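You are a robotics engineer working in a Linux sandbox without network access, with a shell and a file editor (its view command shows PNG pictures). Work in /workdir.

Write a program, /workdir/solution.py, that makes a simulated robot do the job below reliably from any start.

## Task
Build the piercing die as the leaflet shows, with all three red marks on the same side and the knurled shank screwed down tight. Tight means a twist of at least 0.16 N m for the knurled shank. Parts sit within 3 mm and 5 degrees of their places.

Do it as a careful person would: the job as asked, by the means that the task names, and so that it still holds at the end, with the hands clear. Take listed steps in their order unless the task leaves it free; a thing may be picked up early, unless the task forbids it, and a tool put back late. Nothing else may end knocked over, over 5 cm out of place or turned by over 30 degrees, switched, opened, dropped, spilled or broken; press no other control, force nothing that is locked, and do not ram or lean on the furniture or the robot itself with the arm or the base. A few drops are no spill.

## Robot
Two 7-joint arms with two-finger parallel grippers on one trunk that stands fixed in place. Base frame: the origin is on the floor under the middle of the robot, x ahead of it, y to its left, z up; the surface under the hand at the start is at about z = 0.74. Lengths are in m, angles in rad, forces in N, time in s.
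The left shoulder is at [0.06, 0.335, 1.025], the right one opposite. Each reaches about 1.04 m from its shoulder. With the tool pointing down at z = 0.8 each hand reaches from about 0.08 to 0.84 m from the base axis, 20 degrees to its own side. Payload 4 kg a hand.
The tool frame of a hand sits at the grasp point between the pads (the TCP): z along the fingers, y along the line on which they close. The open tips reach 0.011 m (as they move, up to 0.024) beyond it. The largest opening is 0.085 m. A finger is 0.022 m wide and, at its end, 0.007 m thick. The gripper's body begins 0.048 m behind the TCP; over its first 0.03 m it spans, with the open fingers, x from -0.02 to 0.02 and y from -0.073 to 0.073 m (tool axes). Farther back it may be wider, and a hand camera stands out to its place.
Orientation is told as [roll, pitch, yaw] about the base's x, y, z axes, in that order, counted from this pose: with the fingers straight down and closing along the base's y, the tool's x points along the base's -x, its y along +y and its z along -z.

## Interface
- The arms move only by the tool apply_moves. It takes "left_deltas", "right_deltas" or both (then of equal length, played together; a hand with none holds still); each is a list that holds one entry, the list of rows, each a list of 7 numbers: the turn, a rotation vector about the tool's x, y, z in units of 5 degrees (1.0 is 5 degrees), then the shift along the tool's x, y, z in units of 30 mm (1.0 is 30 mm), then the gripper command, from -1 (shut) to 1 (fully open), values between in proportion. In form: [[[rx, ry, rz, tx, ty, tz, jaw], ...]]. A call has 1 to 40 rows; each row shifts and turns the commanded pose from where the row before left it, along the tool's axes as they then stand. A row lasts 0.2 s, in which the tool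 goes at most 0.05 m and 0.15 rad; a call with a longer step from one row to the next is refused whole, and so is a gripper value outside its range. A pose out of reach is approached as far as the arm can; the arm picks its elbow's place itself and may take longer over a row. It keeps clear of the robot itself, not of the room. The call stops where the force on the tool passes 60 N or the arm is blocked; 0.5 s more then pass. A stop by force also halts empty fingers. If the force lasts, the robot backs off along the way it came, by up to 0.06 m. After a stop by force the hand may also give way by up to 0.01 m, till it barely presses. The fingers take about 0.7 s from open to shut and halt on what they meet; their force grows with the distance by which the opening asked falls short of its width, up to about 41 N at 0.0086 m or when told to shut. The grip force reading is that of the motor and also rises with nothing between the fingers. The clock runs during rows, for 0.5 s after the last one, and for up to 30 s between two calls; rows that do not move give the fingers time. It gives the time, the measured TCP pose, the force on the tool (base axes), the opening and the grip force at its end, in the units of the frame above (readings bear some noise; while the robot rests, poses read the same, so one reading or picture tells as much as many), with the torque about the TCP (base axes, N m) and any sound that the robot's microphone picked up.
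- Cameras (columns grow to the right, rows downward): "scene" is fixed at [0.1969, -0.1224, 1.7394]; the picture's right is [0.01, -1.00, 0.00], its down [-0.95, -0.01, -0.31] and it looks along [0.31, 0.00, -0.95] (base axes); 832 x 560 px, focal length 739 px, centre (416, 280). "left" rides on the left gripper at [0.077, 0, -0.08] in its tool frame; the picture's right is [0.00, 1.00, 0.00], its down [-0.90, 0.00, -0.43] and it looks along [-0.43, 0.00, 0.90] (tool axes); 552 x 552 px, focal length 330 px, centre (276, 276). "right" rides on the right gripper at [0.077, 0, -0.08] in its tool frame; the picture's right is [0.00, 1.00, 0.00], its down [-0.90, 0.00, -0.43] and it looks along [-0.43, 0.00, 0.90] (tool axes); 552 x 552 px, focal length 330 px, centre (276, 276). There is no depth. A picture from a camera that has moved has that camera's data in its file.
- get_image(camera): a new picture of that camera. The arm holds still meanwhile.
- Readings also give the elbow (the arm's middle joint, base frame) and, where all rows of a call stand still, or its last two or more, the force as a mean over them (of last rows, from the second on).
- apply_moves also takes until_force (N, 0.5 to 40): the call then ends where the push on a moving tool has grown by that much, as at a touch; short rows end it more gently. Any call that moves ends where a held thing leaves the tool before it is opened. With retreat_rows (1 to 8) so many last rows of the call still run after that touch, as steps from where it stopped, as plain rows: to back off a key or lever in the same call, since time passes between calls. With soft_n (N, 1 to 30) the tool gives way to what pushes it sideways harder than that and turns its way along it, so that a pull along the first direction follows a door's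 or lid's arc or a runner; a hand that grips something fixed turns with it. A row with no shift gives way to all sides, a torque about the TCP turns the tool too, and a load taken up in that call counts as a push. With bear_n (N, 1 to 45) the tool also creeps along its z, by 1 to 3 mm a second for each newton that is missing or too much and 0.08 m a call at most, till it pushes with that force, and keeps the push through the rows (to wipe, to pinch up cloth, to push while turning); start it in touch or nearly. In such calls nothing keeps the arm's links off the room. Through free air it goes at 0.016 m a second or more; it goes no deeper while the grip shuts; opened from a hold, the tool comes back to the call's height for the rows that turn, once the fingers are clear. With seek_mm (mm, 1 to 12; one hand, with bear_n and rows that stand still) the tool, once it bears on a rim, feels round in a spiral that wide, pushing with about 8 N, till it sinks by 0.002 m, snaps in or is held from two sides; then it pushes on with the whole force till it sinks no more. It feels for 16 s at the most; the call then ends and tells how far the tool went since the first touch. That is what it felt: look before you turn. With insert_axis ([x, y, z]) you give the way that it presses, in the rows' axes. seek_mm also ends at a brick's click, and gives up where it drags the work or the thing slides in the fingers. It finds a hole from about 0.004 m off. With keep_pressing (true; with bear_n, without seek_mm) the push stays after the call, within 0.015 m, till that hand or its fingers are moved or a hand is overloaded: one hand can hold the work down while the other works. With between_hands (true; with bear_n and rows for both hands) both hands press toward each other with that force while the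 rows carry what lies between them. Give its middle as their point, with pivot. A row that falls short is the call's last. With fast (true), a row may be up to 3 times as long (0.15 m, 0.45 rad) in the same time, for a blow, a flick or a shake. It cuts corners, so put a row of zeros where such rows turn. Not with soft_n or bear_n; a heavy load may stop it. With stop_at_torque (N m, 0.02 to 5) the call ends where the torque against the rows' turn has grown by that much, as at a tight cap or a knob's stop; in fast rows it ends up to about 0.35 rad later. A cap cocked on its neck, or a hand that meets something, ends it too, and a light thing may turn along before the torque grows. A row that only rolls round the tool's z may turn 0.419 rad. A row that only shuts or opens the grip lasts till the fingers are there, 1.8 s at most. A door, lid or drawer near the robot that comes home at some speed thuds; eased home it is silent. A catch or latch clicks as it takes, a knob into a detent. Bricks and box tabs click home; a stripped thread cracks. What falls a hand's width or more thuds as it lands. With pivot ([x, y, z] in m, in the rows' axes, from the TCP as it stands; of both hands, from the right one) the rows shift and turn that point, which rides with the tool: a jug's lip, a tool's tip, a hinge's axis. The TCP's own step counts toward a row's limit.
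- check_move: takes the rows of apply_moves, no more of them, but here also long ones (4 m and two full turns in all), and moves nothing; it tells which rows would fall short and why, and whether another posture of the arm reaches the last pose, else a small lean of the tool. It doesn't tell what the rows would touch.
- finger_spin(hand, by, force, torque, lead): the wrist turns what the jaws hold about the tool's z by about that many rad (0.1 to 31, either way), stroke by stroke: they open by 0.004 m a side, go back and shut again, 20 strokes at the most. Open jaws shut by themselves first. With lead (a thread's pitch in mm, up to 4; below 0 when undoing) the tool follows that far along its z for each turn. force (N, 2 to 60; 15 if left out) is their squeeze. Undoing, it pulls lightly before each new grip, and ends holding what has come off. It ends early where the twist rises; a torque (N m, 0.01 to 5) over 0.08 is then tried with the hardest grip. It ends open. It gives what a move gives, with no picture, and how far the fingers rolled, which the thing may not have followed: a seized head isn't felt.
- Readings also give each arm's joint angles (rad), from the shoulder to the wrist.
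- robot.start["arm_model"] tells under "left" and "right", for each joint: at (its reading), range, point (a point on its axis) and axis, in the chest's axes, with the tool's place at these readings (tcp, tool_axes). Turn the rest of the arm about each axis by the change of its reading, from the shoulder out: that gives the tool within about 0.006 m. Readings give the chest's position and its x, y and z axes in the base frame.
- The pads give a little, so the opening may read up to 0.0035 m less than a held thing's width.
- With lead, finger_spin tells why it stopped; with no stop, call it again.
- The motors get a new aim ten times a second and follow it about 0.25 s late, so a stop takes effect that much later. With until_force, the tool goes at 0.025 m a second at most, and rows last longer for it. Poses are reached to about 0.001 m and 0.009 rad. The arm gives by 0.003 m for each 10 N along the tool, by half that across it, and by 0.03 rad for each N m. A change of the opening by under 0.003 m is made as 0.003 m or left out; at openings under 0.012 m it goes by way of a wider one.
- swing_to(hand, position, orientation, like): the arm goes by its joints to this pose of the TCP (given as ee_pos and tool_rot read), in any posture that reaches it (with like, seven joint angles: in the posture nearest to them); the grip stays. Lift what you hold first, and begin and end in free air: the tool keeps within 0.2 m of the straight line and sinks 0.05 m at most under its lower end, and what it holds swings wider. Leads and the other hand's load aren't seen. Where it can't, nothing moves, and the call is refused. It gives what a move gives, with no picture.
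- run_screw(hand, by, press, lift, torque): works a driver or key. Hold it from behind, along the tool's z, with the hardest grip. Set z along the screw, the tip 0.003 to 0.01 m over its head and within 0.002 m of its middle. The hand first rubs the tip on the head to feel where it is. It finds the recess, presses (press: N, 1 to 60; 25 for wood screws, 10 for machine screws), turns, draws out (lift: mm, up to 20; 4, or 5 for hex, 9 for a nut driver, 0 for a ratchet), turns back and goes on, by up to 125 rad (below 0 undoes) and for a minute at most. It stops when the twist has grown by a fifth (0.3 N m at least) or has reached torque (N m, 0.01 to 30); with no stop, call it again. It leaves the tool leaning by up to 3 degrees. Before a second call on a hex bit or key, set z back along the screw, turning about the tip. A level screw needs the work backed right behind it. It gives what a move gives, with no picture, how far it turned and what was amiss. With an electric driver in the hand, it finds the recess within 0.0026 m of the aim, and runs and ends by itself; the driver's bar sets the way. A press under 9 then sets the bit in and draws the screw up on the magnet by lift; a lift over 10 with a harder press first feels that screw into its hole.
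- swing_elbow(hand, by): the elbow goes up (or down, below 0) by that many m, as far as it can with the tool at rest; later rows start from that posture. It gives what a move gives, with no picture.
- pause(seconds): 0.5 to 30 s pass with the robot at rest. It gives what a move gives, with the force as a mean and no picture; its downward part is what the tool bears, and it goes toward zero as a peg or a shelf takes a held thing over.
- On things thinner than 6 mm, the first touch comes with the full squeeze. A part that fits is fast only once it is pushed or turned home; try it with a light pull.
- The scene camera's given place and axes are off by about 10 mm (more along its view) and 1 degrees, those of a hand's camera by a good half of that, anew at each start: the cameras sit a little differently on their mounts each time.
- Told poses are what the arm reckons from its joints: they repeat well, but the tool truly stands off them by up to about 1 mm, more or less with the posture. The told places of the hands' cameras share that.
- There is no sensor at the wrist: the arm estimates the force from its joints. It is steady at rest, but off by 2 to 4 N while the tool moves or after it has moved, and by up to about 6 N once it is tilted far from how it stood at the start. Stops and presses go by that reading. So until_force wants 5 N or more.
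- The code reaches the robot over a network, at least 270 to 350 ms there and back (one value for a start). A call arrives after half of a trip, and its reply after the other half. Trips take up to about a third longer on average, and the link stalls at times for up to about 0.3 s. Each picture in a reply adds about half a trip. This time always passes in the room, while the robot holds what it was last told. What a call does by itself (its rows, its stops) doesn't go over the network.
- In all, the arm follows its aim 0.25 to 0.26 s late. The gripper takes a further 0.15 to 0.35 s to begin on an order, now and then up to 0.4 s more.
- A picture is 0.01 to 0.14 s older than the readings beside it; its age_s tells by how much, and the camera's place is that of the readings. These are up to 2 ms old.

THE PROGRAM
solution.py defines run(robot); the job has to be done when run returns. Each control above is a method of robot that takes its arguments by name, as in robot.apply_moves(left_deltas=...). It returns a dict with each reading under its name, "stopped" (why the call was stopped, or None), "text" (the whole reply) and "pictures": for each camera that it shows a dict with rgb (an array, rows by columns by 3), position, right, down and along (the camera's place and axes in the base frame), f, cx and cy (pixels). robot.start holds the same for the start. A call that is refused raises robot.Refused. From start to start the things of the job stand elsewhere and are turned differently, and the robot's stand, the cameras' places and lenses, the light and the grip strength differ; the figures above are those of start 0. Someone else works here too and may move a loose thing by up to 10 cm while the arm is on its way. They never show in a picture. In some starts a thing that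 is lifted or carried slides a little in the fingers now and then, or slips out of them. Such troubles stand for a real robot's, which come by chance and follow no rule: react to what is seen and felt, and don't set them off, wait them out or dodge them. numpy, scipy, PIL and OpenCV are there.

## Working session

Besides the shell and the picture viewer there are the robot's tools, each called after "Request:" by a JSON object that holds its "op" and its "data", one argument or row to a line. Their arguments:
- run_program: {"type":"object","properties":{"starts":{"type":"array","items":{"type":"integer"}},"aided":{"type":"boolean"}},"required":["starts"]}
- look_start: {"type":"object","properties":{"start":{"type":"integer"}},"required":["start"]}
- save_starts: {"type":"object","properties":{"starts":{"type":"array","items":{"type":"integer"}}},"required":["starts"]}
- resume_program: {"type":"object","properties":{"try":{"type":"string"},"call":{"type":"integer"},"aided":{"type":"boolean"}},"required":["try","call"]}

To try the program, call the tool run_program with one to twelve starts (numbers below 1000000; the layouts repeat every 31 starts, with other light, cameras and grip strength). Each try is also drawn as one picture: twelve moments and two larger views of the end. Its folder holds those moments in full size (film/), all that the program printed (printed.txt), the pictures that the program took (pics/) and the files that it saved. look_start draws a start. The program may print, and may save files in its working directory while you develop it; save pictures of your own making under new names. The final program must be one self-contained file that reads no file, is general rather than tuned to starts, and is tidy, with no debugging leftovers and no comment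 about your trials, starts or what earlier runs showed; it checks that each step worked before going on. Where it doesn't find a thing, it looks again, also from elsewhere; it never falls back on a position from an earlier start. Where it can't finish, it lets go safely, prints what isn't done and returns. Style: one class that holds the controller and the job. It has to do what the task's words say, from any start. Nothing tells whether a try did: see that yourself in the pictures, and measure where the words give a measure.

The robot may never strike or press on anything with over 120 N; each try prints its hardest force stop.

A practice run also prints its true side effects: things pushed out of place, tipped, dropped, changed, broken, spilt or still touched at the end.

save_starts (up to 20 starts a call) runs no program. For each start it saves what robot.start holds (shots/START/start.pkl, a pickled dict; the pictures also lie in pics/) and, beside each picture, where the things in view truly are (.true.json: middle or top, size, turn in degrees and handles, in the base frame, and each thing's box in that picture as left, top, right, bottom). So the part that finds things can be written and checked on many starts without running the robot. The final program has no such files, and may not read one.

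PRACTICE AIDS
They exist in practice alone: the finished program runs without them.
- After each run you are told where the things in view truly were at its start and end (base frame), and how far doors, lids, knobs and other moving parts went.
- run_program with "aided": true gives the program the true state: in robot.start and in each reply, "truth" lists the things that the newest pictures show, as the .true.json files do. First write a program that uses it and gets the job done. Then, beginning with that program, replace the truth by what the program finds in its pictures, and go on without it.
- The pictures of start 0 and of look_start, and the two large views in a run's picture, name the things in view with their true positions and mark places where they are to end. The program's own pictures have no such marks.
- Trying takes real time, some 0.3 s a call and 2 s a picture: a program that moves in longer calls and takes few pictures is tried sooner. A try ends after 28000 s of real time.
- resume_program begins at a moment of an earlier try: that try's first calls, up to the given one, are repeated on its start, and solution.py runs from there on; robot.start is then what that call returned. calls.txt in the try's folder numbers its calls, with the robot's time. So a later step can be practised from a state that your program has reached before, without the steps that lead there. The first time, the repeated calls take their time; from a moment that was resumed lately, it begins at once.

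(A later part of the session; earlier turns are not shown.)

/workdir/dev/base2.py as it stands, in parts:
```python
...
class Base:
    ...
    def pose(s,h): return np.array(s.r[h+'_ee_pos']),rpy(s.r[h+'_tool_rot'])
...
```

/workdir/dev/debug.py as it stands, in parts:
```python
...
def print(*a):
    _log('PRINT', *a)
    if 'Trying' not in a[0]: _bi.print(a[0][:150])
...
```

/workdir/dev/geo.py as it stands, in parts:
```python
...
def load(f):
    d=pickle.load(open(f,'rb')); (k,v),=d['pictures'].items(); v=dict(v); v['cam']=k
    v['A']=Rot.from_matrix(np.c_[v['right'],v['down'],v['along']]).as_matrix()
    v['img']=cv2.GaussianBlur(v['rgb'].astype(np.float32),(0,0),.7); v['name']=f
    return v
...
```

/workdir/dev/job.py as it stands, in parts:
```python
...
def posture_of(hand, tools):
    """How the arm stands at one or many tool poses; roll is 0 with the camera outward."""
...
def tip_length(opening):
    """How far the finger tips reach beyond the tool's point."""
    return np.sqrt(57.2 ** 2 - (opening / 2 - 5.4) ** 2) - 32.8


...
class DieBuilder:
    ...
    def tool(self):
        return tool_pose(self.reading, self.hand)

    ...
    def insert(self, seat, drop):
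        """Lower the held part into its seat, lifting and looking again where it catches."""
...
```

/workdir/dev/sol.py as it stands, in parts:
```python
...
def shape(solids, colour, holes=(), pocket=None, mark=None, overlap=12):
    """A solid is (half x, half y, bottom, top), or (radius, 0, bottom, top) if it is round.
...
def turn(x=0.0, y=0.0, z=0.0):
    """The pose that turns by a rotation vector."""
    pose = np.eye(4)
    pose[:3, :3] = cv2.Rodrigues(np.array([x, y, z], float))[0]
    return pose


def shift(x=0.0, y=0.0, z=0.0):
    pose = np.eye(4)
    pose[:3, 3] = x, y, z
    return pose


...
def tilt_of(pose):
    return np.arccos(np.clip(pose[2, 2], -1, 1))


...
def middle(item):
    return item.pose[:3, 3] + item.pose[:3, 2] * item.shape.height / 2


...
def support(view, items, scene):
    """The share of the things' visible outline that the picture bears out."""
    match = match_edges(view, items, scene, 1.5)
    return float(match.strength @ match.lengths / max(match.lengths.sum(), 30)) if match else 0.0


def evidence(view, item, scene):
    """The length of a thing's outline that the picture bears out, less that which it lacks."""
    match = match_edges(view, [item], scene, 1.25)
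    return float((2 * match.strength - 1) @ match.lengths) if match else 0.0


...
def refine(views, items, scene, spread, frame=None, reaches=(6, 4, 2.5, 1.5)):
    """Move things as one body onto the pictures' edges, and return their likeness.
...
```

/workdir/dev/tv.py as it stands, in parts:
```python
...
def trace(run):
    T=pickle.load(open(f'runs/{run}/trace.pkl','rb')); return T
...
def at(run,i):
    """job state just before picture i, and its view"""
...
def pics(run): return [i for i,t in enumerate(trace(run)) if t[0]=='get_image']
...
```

View /workdir/dev/a.png

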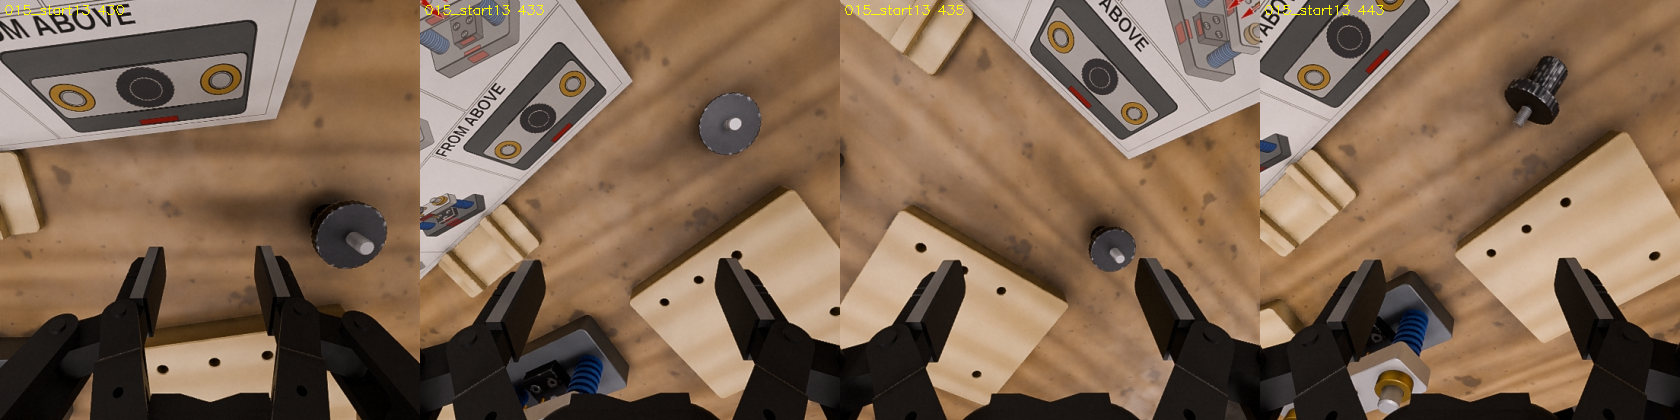

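```bash
cd /workdir && cat > dev/t17.py <<'E'
from tv import *
out=[]
for run in sorted(os.path.basename(r) for a in sys.argv[2:] for r in glob.glob(f'runs/{a}*')):
    T=trace(run)
    for i in pics(run):
        if not T[i][3]['held']: continue
        j,v=at(run,i); p=j.held.part; e=p.pose.copy()
        C=[t for t in v.truth or [] if t['name']==p.kind]
        if not C: continue
        t=min(C,key=lambda t:norm(np.multiply(t['centre'],1e3)-middle(p)))
        frame=j.tool@shift(z=tip_length(j.width)-p.shape.overlap/2)
        def rec(): return dict(s=support(v,[p],j.scene),ev=evidence(v,p,j.scene),pose=p.pose,err=middle(p)-np.multiply(t['centre'],1e3),tilt=np.degrees(np.arccos(min(1,abs(p.pose[2,2])))),d=tilt_of(inverse(e)@p.pose),m=norm((inverse(frame)@p.pose@inverse(e)@frame)[:3,3]))
        r0=rec(); refine([v],[p],j.scene,(0.3,0.3,0.3,0.002,0.004,0.002),frame,(2,1.5)); F=[r0,rec()]
        tw=0.005 if p.shape.round else 0.04
        for sag,swing in itertools.product((-3,0,3,6,10),(0,-0.1,0.1,-0.25,0.25,-0.5,0.5)):
            p.pose=shift(z=-sag)@frame@turn(y=swing)@inverse(frame)@e
            refine([v],[p],j.scene,(0.5,0.3,2,tw,0.06,tw),frame); F.append(rec())
        out.append(dict(run=run,i=i,kind=p.kind,F=F,tt=min(t['tilt'],180-t['tilt']),pitch=np.degrees(np.arccos(abs(j.held.pose[2,2]))),lean=np.degrees(posture_of(j.hand,j.tool).lean)))
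pickle.dump(out,open(sys.argv[1],'wb'))
E
(python dev/t17.py /tmp/h1.pkl 009 010 013 & python dev/t17.py /tmp/h2.pkl 014 015; wait); cat > dev/t18.py <<'E'
from tv import *
O=sum((pickle.load(open(f,'rb')) for f in glob.glob('/tmp/h?.pkl')),[]); print(len(O))
f=lambda r:'s%.2f ev%.0f e%s t%.0f d%.0f m%.0f'%(r['s'],r['ev'],np.int32(np.rint(r['err'])).tolist(),r['tilt'],np.degrees(r['d']),r['m'])
for o in O:
    r0,r1,*F=o['F']; b=max(F,key=lambda r:r['ev']*(1-.7*r['d'])); took=r1['s']<.9 and b['ev']*(1-.7*b['d'])>r1['ev']+.3*abs(r1['ev'])+30
    if abs(r0['tilt']-o['tt'])>2.5 or norm(r0['err'])>3.2 or took or (b['ev']*(1-.7*b['d'])>r1['ev']*1.1+15 and (b['d']>.04 or b['m']>3)):
        print(o['run'].replace('start',''),o['i'],o['kind'].split()[-1],'p%.0f'%o['pitch'],'T%d'%o['tt'],'|',f(r1).replace(', ',',')[:-6],'|',f(b).replace(', ',','),'TOOK'*bool(took))
E
python dev/t18.py; python - <<'E'
import sys; sys.path.insert(0,'dev')
from tv import *
for d in sorted(glob.glob('runs/010*')):
    T=trace(os.path.basename(d)); print([x['tilt'] for t in T if not isinstance(t[2],str) for x in t[2].get('truth') or [] if x['name']=='die block'][-1],end=' ')
E
```

```text
420
014_13 100 pillar p5 T0 | s0.70 ev83 e[-1,1,-1] t0 | s0.79 ev147 e[-1,1,0] t0 d0 m1 TOOK
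014_13 137 spring p10 T0 | s0.87 ev249 e[-1,1,0] t0 | s0.99 ev499 e[-1,1,1] t1 d0 m1 TOOK
014_15 99 pillar p0 T0 | s0.85 ev175 e[-1,1,-1] t0 | s0.89 ev219 e[2,0,-1] t4 d4 m1 
014_16 99 pillar p0 T1 | s0.74 ev114 e[0,0,-1] t0 | s0.86 ev184 e[0,0,0] t0 d0 m1 TOOK
014_16 123 spring p0 T1 | s0.65 ev100 e[0,1,-1] t0 | s0.97 ev419 e[0,1,1] t0 d0 m2 TOOK
014_16 192 bush p0 T5 | s0.76 ev209 e[0,2,-1] t0 | s0.85 ev323 e[0,2,0] t2 d2 m1 TOOK
014_20 225 bush p40 T1 | s1.00 ev336 e[1,1,-1] t0 | s1.00 ev443 e[-1,1,1] t6 d6 m2 
014_20 520 punch p50 T0 | s0.75 ev53 e[0,0,-2] t0 | s0.96 ev94 e[1,6,-8] t9 d9 m8 
014_20 565 shank p50 T0 | s0.68 ev78 e[0,1,1] t0 | s0.85 ev204 e[1,1,0] t1 d1 m1 TOOK
014_21 60 insert p0 T0 | s0.30 ev-77 e[0,0,0] t0 | s0.84 ev86 e[0,0,2] t1 d2 m2 TOOK
014_21 73 insert p0 T0 | s0.84 ev67 e[0,0,0] t0 | s0.93 ev120 e[0,0,1] t0 d0 m1 TOOK
014_21 86 insert p0 T0 | s0.31 ev-71 e[0,1,0] t0 | s0.95 ev116 e[0,1,1] t0 d0 m2 TOOK
014_21 167 shoe p15 T1 | s0.77 ev472 e[0,0,0] t0 | s1.00 ev991 e[0,1,-1] t1 d1 m1 TOOK
015_13 307 punch p40 T1 | s1.00 ev87 e[1,0,0] t0 | s1.00 ev122 e[-1,0,-6] t3 d3 m6 
015_13 413 punch p40 T2 | s0.53 ev-36 e[0,1,1] t0 | s0.74 ev111 e[-2,-7,1] t17 d17 m2 TOOK
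015_13 415 punch p57 T16 | s0.45 ev-65 e[-2,-7,-1] t0 | s0.65 ev73 e[-2,-8,-1] t1 d1 m1 TOOK
015_13 419 punch p58 T19 | s0.29 ev-131 e[-1,-8,-2] t1 | s0.72 ev124 e[0,-2,0] t15 d16 m1 TOOK
015_13 421 punch p42 T4 | s0.70 ev85 e[-1,-3,0] t1 | s0.83 ev154 e[0,-1,0] t5 d5 m1 TOOK
015_16 79 insert p0 T0 | s0.79 ev43 e[-1,0,0] t0 | s0.89 ev112 e[-1,0,0] t1 d2 m1 TOOK
015_16 105 pillar p0 T0 | s0.72 ev114 e[0,0,-1] t0 | s0.88 ev202 e[0,0,0] t1 d1 m1 TOOK
015_16 249 bush p0 T0 | s0.55 ev-55 e[1,-1,0] t0 | s0.94 ev387 e[0,0,0] t0 d1 m1 TOOK
015_19 227 bush p40 T1 | s0.95 ev250 e[-1,0,-1] t0 | s1.00 ev469 e[-2,2,2] t10 d10 m3 
015_19 340 punch p40 T1 | s1.00 ev86 e[0,1,-1] t0 | s1.00 ev123 e[-1,1,-11] t4 d4 m10 
015_21 92 insert p0 T0 | s0.40 ev-43 e[0,1,0] t0 | s0.91 ev100 e[1,1,2] t1 d1 m2 TOOK
015_21 298 punch p0 T0 | s0.36 ev-81 e[0,0,0] t0 | s0.90 ev169 e[1,0,1] t0 d0 m1 TOOK
015_21 366 shank p20 T1 | s0.76 ev149 e[0,-1,2] t0 | s0.95 ev319 e[0,-1,-1] t1 d1 m3 TOOK
015_22 231 bush p40 T1 | s0.69 ev137 e[0,1,-2] t0 | s1.00 ev472 e[0,-1,2] t10 d10 m5 TOOK
015_22 233 bush p30 T9 | s1.00 ev473 e[1,-1,2] t0 | s1.00 ev473 e[1,-1,2] t1 d1 m1 
015_22 264 bush p0 T1 | s0.22 ev-274 e[0,1,4] t0 | s0.97 ev393 e[0,1,0] t1 d1 m4 TOOK
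015_22 362 punch p30 T1 | s0.82 ev130 e[0,0,0] t1 | s0.85 ev171 e[-1,0,0] t2 d3 m2 
015_22 408 punch p30 T1 | s0.64 ev57 e[0,0,0] t1 | s0.85 ev156 e[0,-1,-1] t0 d1 m2 TOOK
015_22 511 shank p50 T1 | s0.48 ev-44 e[0,0,1] t1 | s0.83 ev156 e[1,1,0] t1 d2 m2 TOOK
015_26 322 punch p60 T1 | s0.45 ev-31 e[0,1,1] t0 | s0.83 ev177 e[-1,0,0] t7 d7 m4 TOOK
015_26 324 punch p53 T8 | s0.85 ev205 e[-1,0,0] t0 | s0.86 ev209 e[-1,0,0] t0 d0 m0 
015_26 425 punch p30 T3 | s1.00 ev91 e[-1,3,-1] t0 | s1.00 ev121 e[0,2,-6] t5 d4 m6 
015_26 429 punch p30 T6 | s0.87 ev57 e[-1,3,-3] t0 | s0.90 ev97 e[-3,8,-6] t12 d12 m3 
015_26 433 punch p30 T8 | s0.76 ev49 e[-2,4,-4] t0 | s0.87 ev91 e[-4,8,-7] t11 d11 m3 
015_26 495 punch p50 T5 | s0.45 ev-31 e[-3,2,3] t0 | s1.00 ev94 e[4,12,-8] t18 d18 m12 TOOK
015_26 497 punch p32 T22 | s0.92 ev86 e[2,9,-11] t0 | s0.96 ev94 e[2,9,-11] t1 d1 m0 
009_0 105 insert p0 T0 | s0.32 ev-59 e[1,0,0] t0 | s0.77 ev77 e[1,0,1] t0 d0 m1 TOOK
009_23 123 pillar p40 T3 | s0.58 ev9 e[-1,2,-2] t0 | s0.90 ev125 e[-3,6,-6] t4 d4 m4 TOOK
009_23 125 pillar p44 T6 | s0.88 ev102 e[-3,5,-7] t0 | s1.00 ev135 e[-2,4,-13] t1 d1 m7 
009_23 129 pillar p44 T4 | s0.98 ev142 e[-2,5,-7] t0 | s0.96 ev139 e[-2,4,-12] t1 d0 m5 
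009_23 133 pillar p44 T1 | s0.64 ev29 e[-1,3,-7] t0 | s0.94 ev174 e[-1,1,-13] t1 d1 m6 TOOK
009_23 135 pillar p45 T2 | s0.95 ev166 e[-1,1,-13] t0 | s0.94 ev171 e[-1,1,-14] t0 d0 m1 
009_25 48 block p0 T0 | s0.08 ev-438 e[0,0,4] t0 | s0.94 ev452 e[0,0,0] t1 d1 m5 TOOK
009_6 114 pillar p5 T0 | s0.82 ev190 e[0,-1,0] t0 | s0.95 ev241 e[2,-1,0] t2 d2 m0 
009_6 209 punch p10 T1 | s0.58 ev-6 e[-1,0,0] t0 | s0.79 ev92 e[-1,0,-1] t0 d0 m1 TOOK
010_10 214 spring p50 T0 | s0.67 ev53 e[0,0,0] t0 | s0.78 ev187 e[-1,-1,-3] t9 d9 m2 TOOK
010_10 216 spring p59 T9 | s0.36 ev-104 e[0,-1,-3] t0 | s0.77 ev184 e[-2,-3,-1] t0 d0 m3 TOOK
010_2 149 insert p40 T1 | s0.62 ev27 e[0,0,-1] t0 | s0.80 ev69 e[1,0,1] t4 d4 m2 TOOK
010_2 151 insert p56 T15 | s0.88 ev84 e[0,0,0] t0 | s0.90 ev100 e[2,0,1] t15 d15 m2 
010_2 155 insert p56 T12 | s0.98 ev56 e[0,0,-1] t2 | s0.93 ev97 e[3,0,0] t2 d0 m3 
010_2 157 insert p56 T14 | s0.92 ev93 e[0,-1,-1] t0 | s0.89 ev82 e[1,-1,-1] t0 d1 m1 
010_2 161 insert p56 T12 | s0.90 ev90 e[0,0,-1] t2 | s0.92 ev104 e[2,0,0] t9 d10 m2 
010_2 163 insert p56 T14 | s0.84 ev60 e[0,-1,-1] t0 | s0.87 ev72 e[0,-1,-1] t0 d0 m0 
010_2 167 insert p56 T10 | s0.83 ev73 e[0,0,-1] t1 | s0.98 ev109 e[-2,0,-1] t7 d8 m3 
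010_2 169 insert p56 T11 | s0.93 ev92 e[1,-1,-1] t0 | s0.94 ev90 e[2,-1,-1] t1 d1 m0 
010_2 173 insert p56 T6 | s0.86 ev55 e[1,0,-1] t1 | s0.96 ev114 e[4,0,1] t9 d10 m3 
010_2 175 insert p45 T3 | s0.90 ev101 e[5,0,0] t0 | s0.94 ev106 e[3,0,0] t2 d2 m2 
010_2 177 insert p45 T4 | s0.93 ev103 e[5,0,0] t0 | s0.98 ev116 e[3,0,0] t1 d2 m2 
010_2 181 insert p45 T4 | s0.90 ev80 e[4,0,0] t1 | s0.91 ev103 e[7,0,0] t1 d1 m2 
010_2 183 insert p45 T3 | s0.94 ev106 e[5,0,0] t0 | s0.94 ev106 e[3,0,0] t2 d2 m3 
010_5 137 insert p40 T3 | s0.78 ev50 e[1,1,0] t1 | s0.83 ev81 e[-1,1,-2] t9 d9 m2 
010_5 139 insert p40 T3 | s0.77 ev49 e[0,0,0] t0 | s0.88 ev95 e[2,0,0] t9 d9 m2 
010_5 141 insert p49 T6 | s0.89 ev85 e[2,0,0] t0 | s0.88 ev88 e[4,0,0] t5 d5 m3 
010_5 145 insert p49 T6 | s0.81 ev70 e[2,1,-1] t1 | s0.91 ev81 e[3,1,0] t7 d8 m0 
010_5 147 insert p49 T6 | s0.83 ev75 e[2,0,-1] t0 | s0.93 ev93 e[3,0,-2] t1 d1 m2 
010_5 153 insert p49 T4 | s0.92 ev90 e[3,0,-1] t0 | s0.93 ev94 e[3,0,-1] t1 d1 m1 
010_5 157 insert p49 T3 | s0.90 ev78 e[2,0,-1] t0 | s0.89 ev78 e[2,0,-1] t1 d1 m0 
010_5 159 insert p49 T4 | s0.89 ev89 e[2,0,-1] t0 | s0.94 ev104 e[3,-1,-1] t0 d1 m1 
010_5 163 insert p49 T3 | s0.98 ev110 e[3,0,0] t0 | s0.93 ev95 e[3,0,-1] t1 d1 m1 
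010_5 165 insert p49 T3 | s0.93 ev98 e[3,0,-1] t0 | s0.93 ev104 e[6,0,-1] t1 d1 m3 
010_9 455 punch p40 T0 | s1.00 ev100 e[-1,0,-3] t0 | s1.00 ev108 e[-2,0,-6] t2 d2 m3 
013_12 111 pillar p0 T1 | s0.76 ev136 e[0,-1,1] t0 | s0.93 ev225 e[2,-2,-1] t2 d2 m2 TOOK
013_12 115 pillar p2 T7 | s0.48 ev-43 e[3,-3,-2] t0 | s0.93 ev225 e[-1,1,-2] t6 d6 m0 TOOK
013_12 158 shoe p10 T0 | s0.83 ev600 e[0,0,0] t0 | s0.99 ev1016 e[0,1,-1] t0 d0 m1 TOOK
013_14 237 shank p50 T1 | s0.47 ev-34 e[-1,0,2] t0 | s0.82 ev206 e[-1,0,1] t2 d2 m2 TOOK
013_27 71 block p0 T0 | s0.08 ev-469 e[-1,1,5] t0 | s0.95 ev504 e[-1,1,1] t1 d1 m4 TOOK
013_27 73 block p1 T1 | s0.75 ev274 e[-2,1,-1] t0 | s0.97 ev510 e[-2,1,-1] t2 d2 m1 TOOK
013_27 138 pillar p10 T0 | s0.79 ev116 e[1,1,0] t0 | s0.94 ev182 e[0,1,1] t0 d0 m1 TOOK
0 0 0 0 0 0 0 0 
```

```bash
cd /workdir && wc -l dev/*.py && cat dev/build.sh && cat dev/ed.py && sed -n 1,420p dev/vision.py
```

```text
    39 dev/ba.py
    29 dev/base.py
    37 dev/base2.py
     9 dev/calls.py
    13 dev/col.py
    14 dev/crop.py
    93 dev/debug.py
    21 dev/drops.py
     6 dev/e.py
     9 dev/ed.py
    37 dev/fit.py
    47 dev/geo.py
   974 dev/job.py
   650 dev/job_v1.py
   780 dev/job_v2.py
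   930 dev/job_v3.py
    11 dev/mont.py
    15 dev/moved.py
    26 dev/parts0.py
     8 dev/raw.py
    14 dev/show.py
    14 dev/side.py
    16 dev/slides.py
  1690 dev/sol.py
    25 dev/stats.py
    10 dev/t1.py
    11 dev/t10.py
    20 dev/t11.py
     8 dev/t12.py
    15 dev/t13.py
    22 dev/t14.py
    14 dev/t15.py
    22 dev/t16.py
    19 dev/t17.py
     7 dev/t18.py
     7 dev/t2.py
    17 dev/t3.py
    16 dev/t4.py
    13 dev/t5.py
     7 dev/t6.py
    18 dev/t7.py
    23 dev/t8.py
    45 dev/t9.py
    12 dev/tr.py
    50 dev/tv.py
   716 dev/vision.py
   549 dev/vision_v1.py
   628 dev/vision_v2.py
   712 dev/vision_v3.py
    11 dev/x1.py
     1 dev/x2.py
     1 dev/x3.py
     1 dev/x4.py
  8482 total
#!/bin/sh
# build.sh [final | extra-file]
cd /workdir
cat dev/vision.py dev/job.py > dev/sol.py
if [ "$1" = final ]; then cp dev/sol.py solution.py; else cat dev/sol.py dev/debug.py $1 > solution.py; fi
python -c "import ast;ast.parse(open('solution.py').read())" && wc -l solution.py
def sub(f,*pairs):
    s=open('dev/'+f+'.py').read()
    for a,b in zip(pairs[::2],pairs[1::2]):
        assert s.count(a)==1,(s.count(a),a)
        s=s.replace(a,b)
    open('dev/'+f+'.py','w').write(s)
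def between(f,a,b,new):
    s=open('dev/'+f+'.py').read(); assert s.count(a)==1,(s.count(a),a); i=s.index(a); j=s.index(b,i+1)
    open('dev/'+f+'.py','w').write(s[:i]+new+s[j:])
"""Build the piercing die of the leaflet with a two-armed robot.

Things are found by matching the edges of simple solid models to the pictures of
the hand cameras, whose mounts are calibrated on the lower die shoe. For every
part a grip is planned that reaches both the part and its seat; the part is
looked at again in the fingers, lowered under a force guard and checked by sight.

Lengths are in millimetres and angles in radians; poses are 4 x 4 matrices in the
base frame. A thing's own frame has its origin at its foot and z up, and its x
points away from the red mark.
"""
import itertools
from contextlib import suppress
from types import SimpleNamespace as Record

import cv2
import numpy as np
from numpy.linalg import inv as inverse, norm
from scipy.spatial.transform import Rotation

TABLE = 740.0
UP = np.array([0.0, 0.0, 1.0])
EASY_PLACE = np.array([480.0, 0.0, TABLE])
PILLAR_PLACES = [(0, -66), (0, 66)]
PUNCH_PLACES = [(8.5, 14.72), (8.5, -14.72), (-17, 0)]

# Least and most of log(red / blue) and of lightness, both relative to the table's.
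STEEL = (-0.9, 0.3), (-0.33, 9)
BLACK = (-0.9, 0), (-0.15, 1.1)
BLUE = (-9, 0), (-0.85, 9)
BRASS = (0.1, 0), (9, 9)
WOOD = (-0.42, 0.2), (0.5, 9)
PAPER = (-9, 0.7), (-0.42, 9)


def shape(solids, colour, holes=(), pocket=None, mark=None, overlap=12):
    """A solid is (half x, half y, bottom, top), or (radius, 0, bottom, top) if it is round.

    A hole is (x, y, z, radius), a pocket (half side, z) and a red mark (x, z).
    The fingers reach over the thing's top by the overlap.
    """
    radius, height = max(np.hypot(a, b) for a, b, _, _ in solids), solids[-1][3]
    return Record(solids=solids, colour=colour, holes=holes, pocket=pocket, mark=mark,
                  overlap=overlap, round=not solids[0][1], height=height, radius=radius,
                  size=np.hypot(radius, height / 2))


SHAPES = {
    "lower die shoe": shape([(51.2, 91.2, 0, 28)], STEEL,
                            [(x, y, 26.7, 10.25) for x, y in PILLAR_PLACES],
                            pocket=(28, 27), mark=(-45, 28)),
    "upper die shoe": shape([(26.9, 87.7, 0, 19.6)], STEEL,
                            [(x, y, z, 12.6) for x, y in PILLAR_PLACES for z in (1.1, 18.5)]
                            + [(x, y, z, 4.5) for x, y in PUNCH_PLACES for z in (0.1, 19.5)]
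                            + [(0, 0, z, 5.1) for z in (0.1, 19.5)],
                            mark=(-27, 10), overlap=20),
    "die block": shape([(26.8, 26.8, 0, 19.8)], BLACK,
                       [(x, y, z, 7.4) for x, y in PUNCH_PLACES for z in (0.1, 19.7)],
                       mark=(-27, 12)),
    "die insert": shape([(6.6, 0, 0.3, 20)], STEEL, [(0, 0, 20, 3.1), (0, 0, 0.3, 3.1)]),
    "guide pillar": shape([(9.9, 0, 1, 123)], STEEL, overlap=28),
    "die spring": shape([(16.8, 0, 0.3, 58)], BLUE, [(0, 0, 58, 10.5), (0, 0, 0.3, 10.5)],
                        overlap=20),
    "guide bush": shape([(12.3, 0, 0.6, 18), (17.5, 0, 18, 28)], BRASS,
                        [(0, 0, 28, 10.3), (0, 0, 0.6, 10.5)], overlap=13),
    "piercing punch": shape([(3, 0, 0, 14), (4.2, 0, 14, 42), (6.25, 0, 42, 52)], BRASS, overlap=14),
    "knurled shank": shape([(4, 0, 0, 18.5), (24.7, 0, 18.5, 26), (13.7, 0, 26, 57.6)], BLACK,
                           overlap=22),
    "pillar board": shape([(64.8, 99.8, 0, 19.7)], WOOD, [(34, y, 19.7, 10.7) for y in (10, 70)]),
    "punch board": shape([(89.7, 104.8, 0, 23.7)], WOOD, [(-50, -62, 23.7, 5.3)]),
    "shoe rest": shape([(32.8, 69.9, 0, 8.2)], WOOD, overlap=6),
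    "rest rail": shape([(32.8, 5.1, 0, 11.7)], WOOD),
    "leaflet": shape([(149, 210, 0, 12)], PAPER),
}

# How the kit is laid out: kind and foot in the frame of the board.
KITS = {
    "pillar board": [("guide pillar", (34, y, 4)) for y in (10, 70)]
    + [("die spring", (x, -62, 20)) for x in (34, -34)]
    + [("guide bush", (-34, y, 20)) for y in (2, 70)],
    "punch board": [("die block", (-50, 55, 24))]
    + [("die insert", (16, y, 24)) for y in (70, 22, -26)]
    + [("piercing punch", (64, y, 4)) for y in (70, 22, -26)],
    "shoe rest": [("rest rail", (0, y, 8)) for y in (-40, 40)],
}
REST_HEIGHT, LEAFLET_SLOPE = 20, np.pi / 3


def step_of(on, places, foot, depth, drops):
    """Where a part's foot belongs on its carrier, how far it is guided on its way down,
    and how much of that it may slide by itself."""
    return Record(on=on, places=places, foot=foot, depth=depth, drops=drops)


# The leaflet's steps in their order.
STEPS = {
    "die block": step_of("lower die shoe", [(0, 0)], 22, 6, [0]),
    "die insert": step_of("die block", PUNCH_PLACES, 0, 20, [13, 16]),
    "guide pillar": step_of("lower die shoe", PILLAR_PLACES, 6, 22, [0]),
    "die spring": step_of("guide pillar", [(0, 0)], 22, 102, [0, 25]),
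    "upper die shoe": step_of("lower die shoe", [(0, 0)], 86, 44, [0]),
    "guide bush": step_of("guide pillar", [(0, 0)], 82, 42, [5, 14, 24]),
    "piercing punch": step_of("upper die shoe", PUNCH_PLACES, -22, 42, [6, 20]),
    "knurled shank": step_of("upper die shoe", [(0, 0)], 18, 2, [0]),
}
THREAD_PITCH, THREAD_LENGTH, TORQUE = 1.5, 6, 0.24

SIDES = {"left": 1, "right": -1}
SHOULDER, UPPER_ARM, FOREARM, WRIST_TO_TOOL = (60, 335, 1025), 421, 314, 309.5
CAMERA = (77, 0, -80)
OPEN, HOVER = 85.0, 45.0
ATTEMPTS = 16
POKES = [(0, 0), (0, 0), (1.5, 0), (-1.5, 0), (0, 1.5), (0, -1.5)]
CALIBRATION_VIEWS = [(-1.5, 170, (0, 0)), (-0.5, 110, (0, 25)), (0.4, 170, (40, -50)),
                     (1.6, 110, (10, 0))]


# ---------------------------------------------------------------- geometry

def first(entry):
    return entry[0]


def turn(x=0.0, y=0.0, z=0.0):
    """The pose that turns by a rotation vector."""
    pose = np.eye(4)
    pose[:3, :3] = cv2.Rodrigues(np.array([x, y, z], float))[0]
    return pose


def shift(x=0.0, y=0.0, z=0.0):
    pose = np.eye(4)
    pose[:3, 3] = x, y, z
    return pose


def shifts(way, lengths):
    return np.array([shift(*way * length) for length in lengths])


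def nudge(values):
    """The motion for three shifts and a rotation vector."""
    return shift(*values[:3]) @ turn(*values[3:])


def apply(pose, points):
    return np.asarray(points, float) @ pose[:3, :3].T + pose[:3, 3]


def rotation_of(pose):
    return Rotation.from_matrix(pose[:3, :3]).as_rotvec()


def yaw_of(pose):
    return np.arctan2(pose[1, 0] - pose[0, 1], pose[0, 0] + pose[1, 1])


def tilt_of(pose):
    return np.arccos(np.clip(pose[2, 2], -1, 1))


def is_near(pose, other, distance, angle):
    error = inverse(pose) @ other
    return norm(error[:3, 3]) < distance and norm(rotation_of(error)) < angle


def wrapped(angle):
    return (angle + np.pi) % (2 * np.pi) - np.pi


def unit(vectors):
    return vectors / (norm(vectors, axis=-1, keepdims=True) + 1e-12)


def grid_around(centre, radius, step):
    ticks = np.arange(-radius, radius + step, step)
    return np.stack(np.meshgrid(ticks, ticks), -1).reshape(-1, 2) + np.asarray(centre)[:2]


def thing(kind, pose, carrier=None):
    """A thing in the room; it moves along with its carrier.

    While it is doubted it has to be looked for, first at its likely poses.
    """
    return Record(kind=kind, shape=SHAPES[kind], pose=pose, carrier=carrier,
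                  home=pose, last_held=None, doubted=False, likely=[])


def kit_on(carrier):
    return [thing(kind, carrier.pose @ shift(*at), carrier) for kind, at in KITS.get(carrier.kind, ())]


def middle(item):
    return item.pose[:3, 3] + item.pose[:3, 2] * item.shape.height / 2


def without(items, *others):
    return [item for item in items if not any(item is other for other in others)]


def distance_to(item, points):
    """Signed distance of points from a thing's solids."""
    x, y, z = apply(inverse(item.pose), points).T
    nearest = np.inf
    for a, b, bottom, top in item.shape.solids:
        sides = [abs(x) - a, abs(y) - b] if b else [np.hypot(x, y) - a]
        over = np.array(sides + [np.maximum(bottom - z, z - top)])
        distance = norm(np.maximum(over, 0), axis=0) + np.minimum(over.max(0), 0)
        nearest = np.minimum(nearest, distance)
    return nearest


def hidden_by(item, points, eye):
    """Which points have one of the thing's solids between them and the eye."""
    start = (points - item.pose[:3, 3]) @ item.pose[:3, :3]
    ray = unit((eye - points) @ item.pose[:3, :3] + 1e-9)
    hidden = np.zeros(len(start), bool)
    for a, b, bottom, top in item.shape.solids:
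        low = (np.array([-a, -b, bottom]) + 0.3 - start) / ray
        high = (np.array([a, b, top]) - 0.3 - start) / ray
        enter, leave = np.minimum(low, high), np.maximum(low, high)
        if not b:
            square = (ray[:, :2] ** 2).sum(1)
            mid = -(ray * start)[:, :2].sum(1) / square
            half = mid ** 2 - ((start[:, :2] ** 2).sum(1) - (a - 0.3) ** 2) / square
            half = np.sqrt(np.maximum(half, 0))
            enter[:, :2], leave[:, :2] = (mid - half)[:, None], (mid + half)[:, None]
        hidden |= np.maximum(enter.max(1), 3) < leave.min(1)
    return hidden


def in_sight(points, eye, items):
    """Which points none of the things hides from the eye."""
    seen, rays = np.ones(len(points), bool), unit(points - eye)
    for item in items:
        way = middle(item) - eye
        if (way @ way - (rays @ way) ** 2 < item.shape.size ** 2).any():
            seen &= ~hidden_by(item, points, eye)
    return seen


def circle_edge(x, y, z, radius):
    """Edge samples are rows of a point and the stretch of edge that it stands for."""
    angle, step = np.linspace(0, 2 * np.pi, int(14 + 1.5 * radius), endpoint=False, retstep=True)
    cos, sin = radius * np.cos(angle), radius * np.sin(angle)
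    return np.array([x + cos, y + sin, z + 0 * angle, -step * sin, step * cos, 0 * angle]).T


def line_edge(start, end):
    way = np.subtract(end, start)
    count = int(np.clip(norm(way) / 2, 2, 24))
    along = (np.arange(count)[:, None] + 0.5) / count
    return np.hstack([start + along * way, np.tile(way / count, (count, 1))])


def rectangle_edges(a, b, z):
    trim = 0.12 * b
    return ([line_edge((s * a, trim - b, z), (s * a, b - trim, z)) for s in (-1, 1)]
            + [line_edge((trim - a, s * b, z), (a - trim, s * b, z)) for s in (-1, 1)])


def outline(item, eye, others=()):
    """The thing's edges as seen from the eye: points, stretches and how clearly each shows.

    Edges with the thing itself on both sides count little, as they often lack contrast.
    """
    local_eye = (eye - item.pose[:3, 3]) @ item.pose[:3, :3]
    edges = [circle_edge(*hole) for hole in item.shape.holes]
    if item.shape.pocket:
        side, z = item.shape.pocket
        edges += rectangle_edges(side, side, z)
    openings = sum(map(len, edges))
    for a, b, bottom, top in item.shape.solids:
        if b:
            edges += rectangle_edges(a, b, top)
            edges += rectangle_edges(a, b, bottom) if tilt_of(item.pose) > 0.1 else []
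            continue
        edges += [circle_edge(0, 0, bottom, a), circle_edge(0, 0, top, a)]
        if norm(local_eye[:2]) > 1.5 * a:
            bearing = np.arctan2(local_eye[1], local_eye[0])
            for side in (-1, 1):
                angle = bearing + side * np.arccos(a / norm(local_eye[:2]))
                x, y = a * np.cos(angle), a * np.sin(angle)
                edges.append(line_edge((x, y, bottom), (x, y, top)))
    edges = np.vstack(edges)
    points, stretches = apply(item.pose, edges[:, :3]), edges[:, 3:] @ item.pose[:3, :3].T
    behind, aside = 3 * points - 2 * eye, 3.5 * unit(np.cross(points - eye, stretches))
    inner = hidden_by(item, behind + aside, eye) & hidden_by(item, behind - aside, eye)
    inner[:openings] = False
    seen = in_sight(points, eye, [item] + without(others, item))
    return points[seen], stretches[seen], np.where(inner, 0.2, 1.0)[seen]


def outlines(items, eye, others):
    return [np.concatenate(column) for column in zip(*(outline(item, eye, others) for item in items))]


def surface(item, scale=1.0):
    """Points all over a thing's surface, or so much nearer to its axis."""
    edges = []
    for a, b, bottom, top in item.shape.solids:
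        for z in np.linspace(bottom, top, 2 + int((top - bottom) / 15)):
            edges += (rectangle_edges(a, b, z) + [line_edge((0, -b, z), (0, b, z))] if b
                      else [circle_edge(0, 0, z, a)])
    return apply(item.pose, np.vstack([edge[::2, :3] for edge in edges]) * (scale, scale, 1))


def surface_balls(item):
    return np.pad(surface(item), [(0, 0), (0, 1)])


def laid(kind, attitude):
    """The pose of a thing turned so, on the plane z = 0 with its middle over the origin."""
    item = thing(kind, attitude)
    lift = -surface(item)[:, 2].min() if tilt_of(attitude) > 0.001 else 0
    return shift(*-middle(item)[:2], lift) @ attitude


def resting_poses(kind):
    """The ways in which a thing lies on level ground, upright first."""
    form, tilts = SHAPES[kind], {0.0}
    if not form.round:
        sides = [turn(*tilt * axis) for axis in np.eye(3)[:2] for tilt in (np.pi / 2, -np.pi / 2)]
        return [laid(kind, attitude) for attitude in [turn()] + sides * (kind in STEPS)]
    rims = [(s * a, z) for a, _, *ends in form.solids for z in ends for s in (-1, 1)]
    hull = cv2.convexHull(np.float32(rims))[:, 0]
    sides = np.float64(np.roll(hull, -1, axis=0) - hull)
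    tilts |= {round(abs(np.arctan2(dz, dr)), 4) for dr, dz in sides if np.hypot(dr, dz) > 16}
    return [laid(kind, turn(y=tilt)) for tilt in sorted(tilts) if tilt < 3 or len(form.solids) > 1]


def fallen_poses(kind):
    """The usual ways for a thing to lie, and the rarer ones: on edge or leaning on something."""
    resting = resting_poses(kind)
    if SHAPES[kind].round:
        return resting, [laid(kind, turn(y=tilt)) for tilt in (0.4, 1.0, 2.3)]
    return resting[:1], resting[1::2] + [laid(kind, turn(*tilt * axis)) for axis in np.eye(3)[:2]
                                         for tilt in (-1.2, -0.8, -0.35, 0.35, 0.8) if kind in STEPS]


def like_poses(kind, pose, spins=24):
    """All poses in which a part looks as it does in this one."""
    form = SHAPES[kind]
    if not form.round:
        return pose[None]
    poses = np.array([pose @ turn(z=2 * np.pi * k / spins) for k in range(spins)])
    if len(form.solids) == 1:
        poses = np.vstack([poses, poses @ shift(z=sum(form.solids[0][2:])) @ turn(x=np.pi)])
    return poses


# ---------------------------------------------------------------- pictures

def make_view(picture, mount, blinds=()):
    """A picture with its camera; blinds are things that hide a part of it."""
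    told = shift(*np.multiply(picture["position"], 1000))
    axes = np.c_[picture["right"], picture["down"], picture["along"]]
    told[:3, :3] = Rotation.from_matrix(axes).as_matrix()
    lens = np.array([[picture["f"], 0, picture["cx"] - 0.5],
                     [0, picture["f"], picture["cy"] - 0.5], [0, 0, 1]])
    rgb = cv2.GaussianBlur(np.asarray(picture["rgb"], np.float32) / 255, (0, 0), 0.8)
    lab = cv2.cvtColor(rgb, cv2.COLOR_RGB2Lab) * np.float32([1, 1, 1.4])
    light = lab[..., 0] / max(np.median(lab[..., 0]), 1)
    tint = np.log((rgb[..., 0] + 0.04) / (rgb[..., 2] + 0.04))
    tint -= np.percentile(tint[light >= 0.4 * np.median(light)], 75)
    return Record(told=told, pose=told @ mount, lens=lens, lab=lab, blinds=list(blinds),
                  colour=np.dstack([tint, light]), fresh=np.ones_like(tint))


def project(view, points):
    rays = (points - view.pose[:3, 3]) @ view.pose[:3, :3] @ view.lens.T
    return rays[:, :2] / np.maximum(rays[:, 2:], 1)


def sample(image, pixels):
    pixels = np.float32(pixels)
    return cv2.remap(image, pixels[..., 0], pixels[..., 1], cv2.INTER_CUBIC,
                     borderMode=cv2.BORDER_REPLICATE)


def in_picture(view, points):
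    pixels = project(view, points)
    return ((pixels > 4) & (pixels < np.array(view.lab.shape[1::-1]) - 5)).all(1)


def visible_pixels(view, points, scene):
    """Where those of the points that the camera can see lie in its picture."""
    seen = in_picture(view, points) & in_sight(points, view.pose[:3, 3], scene + view.blinds)
    return project(view, points[seen])


def discounting(view, scene, cover=()):
    """The view in which the edges of known things count little, unless they are covered."""
    points, stretches, _ = outlines(scene, view.pose[:3, 3], [*scene, *cover])
    inside = in_picture(view, points)
    ends = [project(view, (points + side * stretches)[inside]) for side in (-0.5, 0.5)]
    fresh = cv2.polylines(view.fresh.copy(), np.int32(np.rint(np.stack(ends, 1))), False, 0.3, 3)
    return Record(**{**vars(view), "fresh": fresh})


def match_edges(view, items, scene, reach):
    """For each visible model edge, the picture's edge within so many pixels across it."""
    edges = outlines(items, view.pose[:3, 3], scene + view.blinds)
    inside = in_picture(view, edges[0])
    if inside.sum() < 8:
        return None
    points, stretches, weights = (column[inside] for column in edges)
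    pixels = project(view, points)
    along = project(view, points + stretches) - pixels
    closeness = np.maximum(1, 150 / norm(points - view.pose[:3, 3], axis=1, keepdims=True))
    lengths, along = weights * norm(along / closeness, axis=1), unit(along) * closeness
    across = along[:, ::-1] * (-1, 1)
    steps = np.arange(-reach - 0.75, reach + 0.8, 0.25)
    track = pixels[:, None] + steps[:, None] * across[:, None]
    lanes = [sample(view.lab, track + k * along[:, None]) for k in (-1.25, 0, 1.25)]
    profile = sum(lanes) / 3
    slope = norm(profile[:, 4:] - profile[:, :-4], axis=2)
    askew = norm(lanes[2] - lanes[0], axis=2)[:, 3:-3] / 2.5
    before, here, after, steps = slope[:, :-2], slope[:, 1:-1], slope[:, 2:], steps[3:-3]
    peaks = np.where((here >= before) & (here >= after), np.maximum(here - 1.5 * askew, 0), 0)
```

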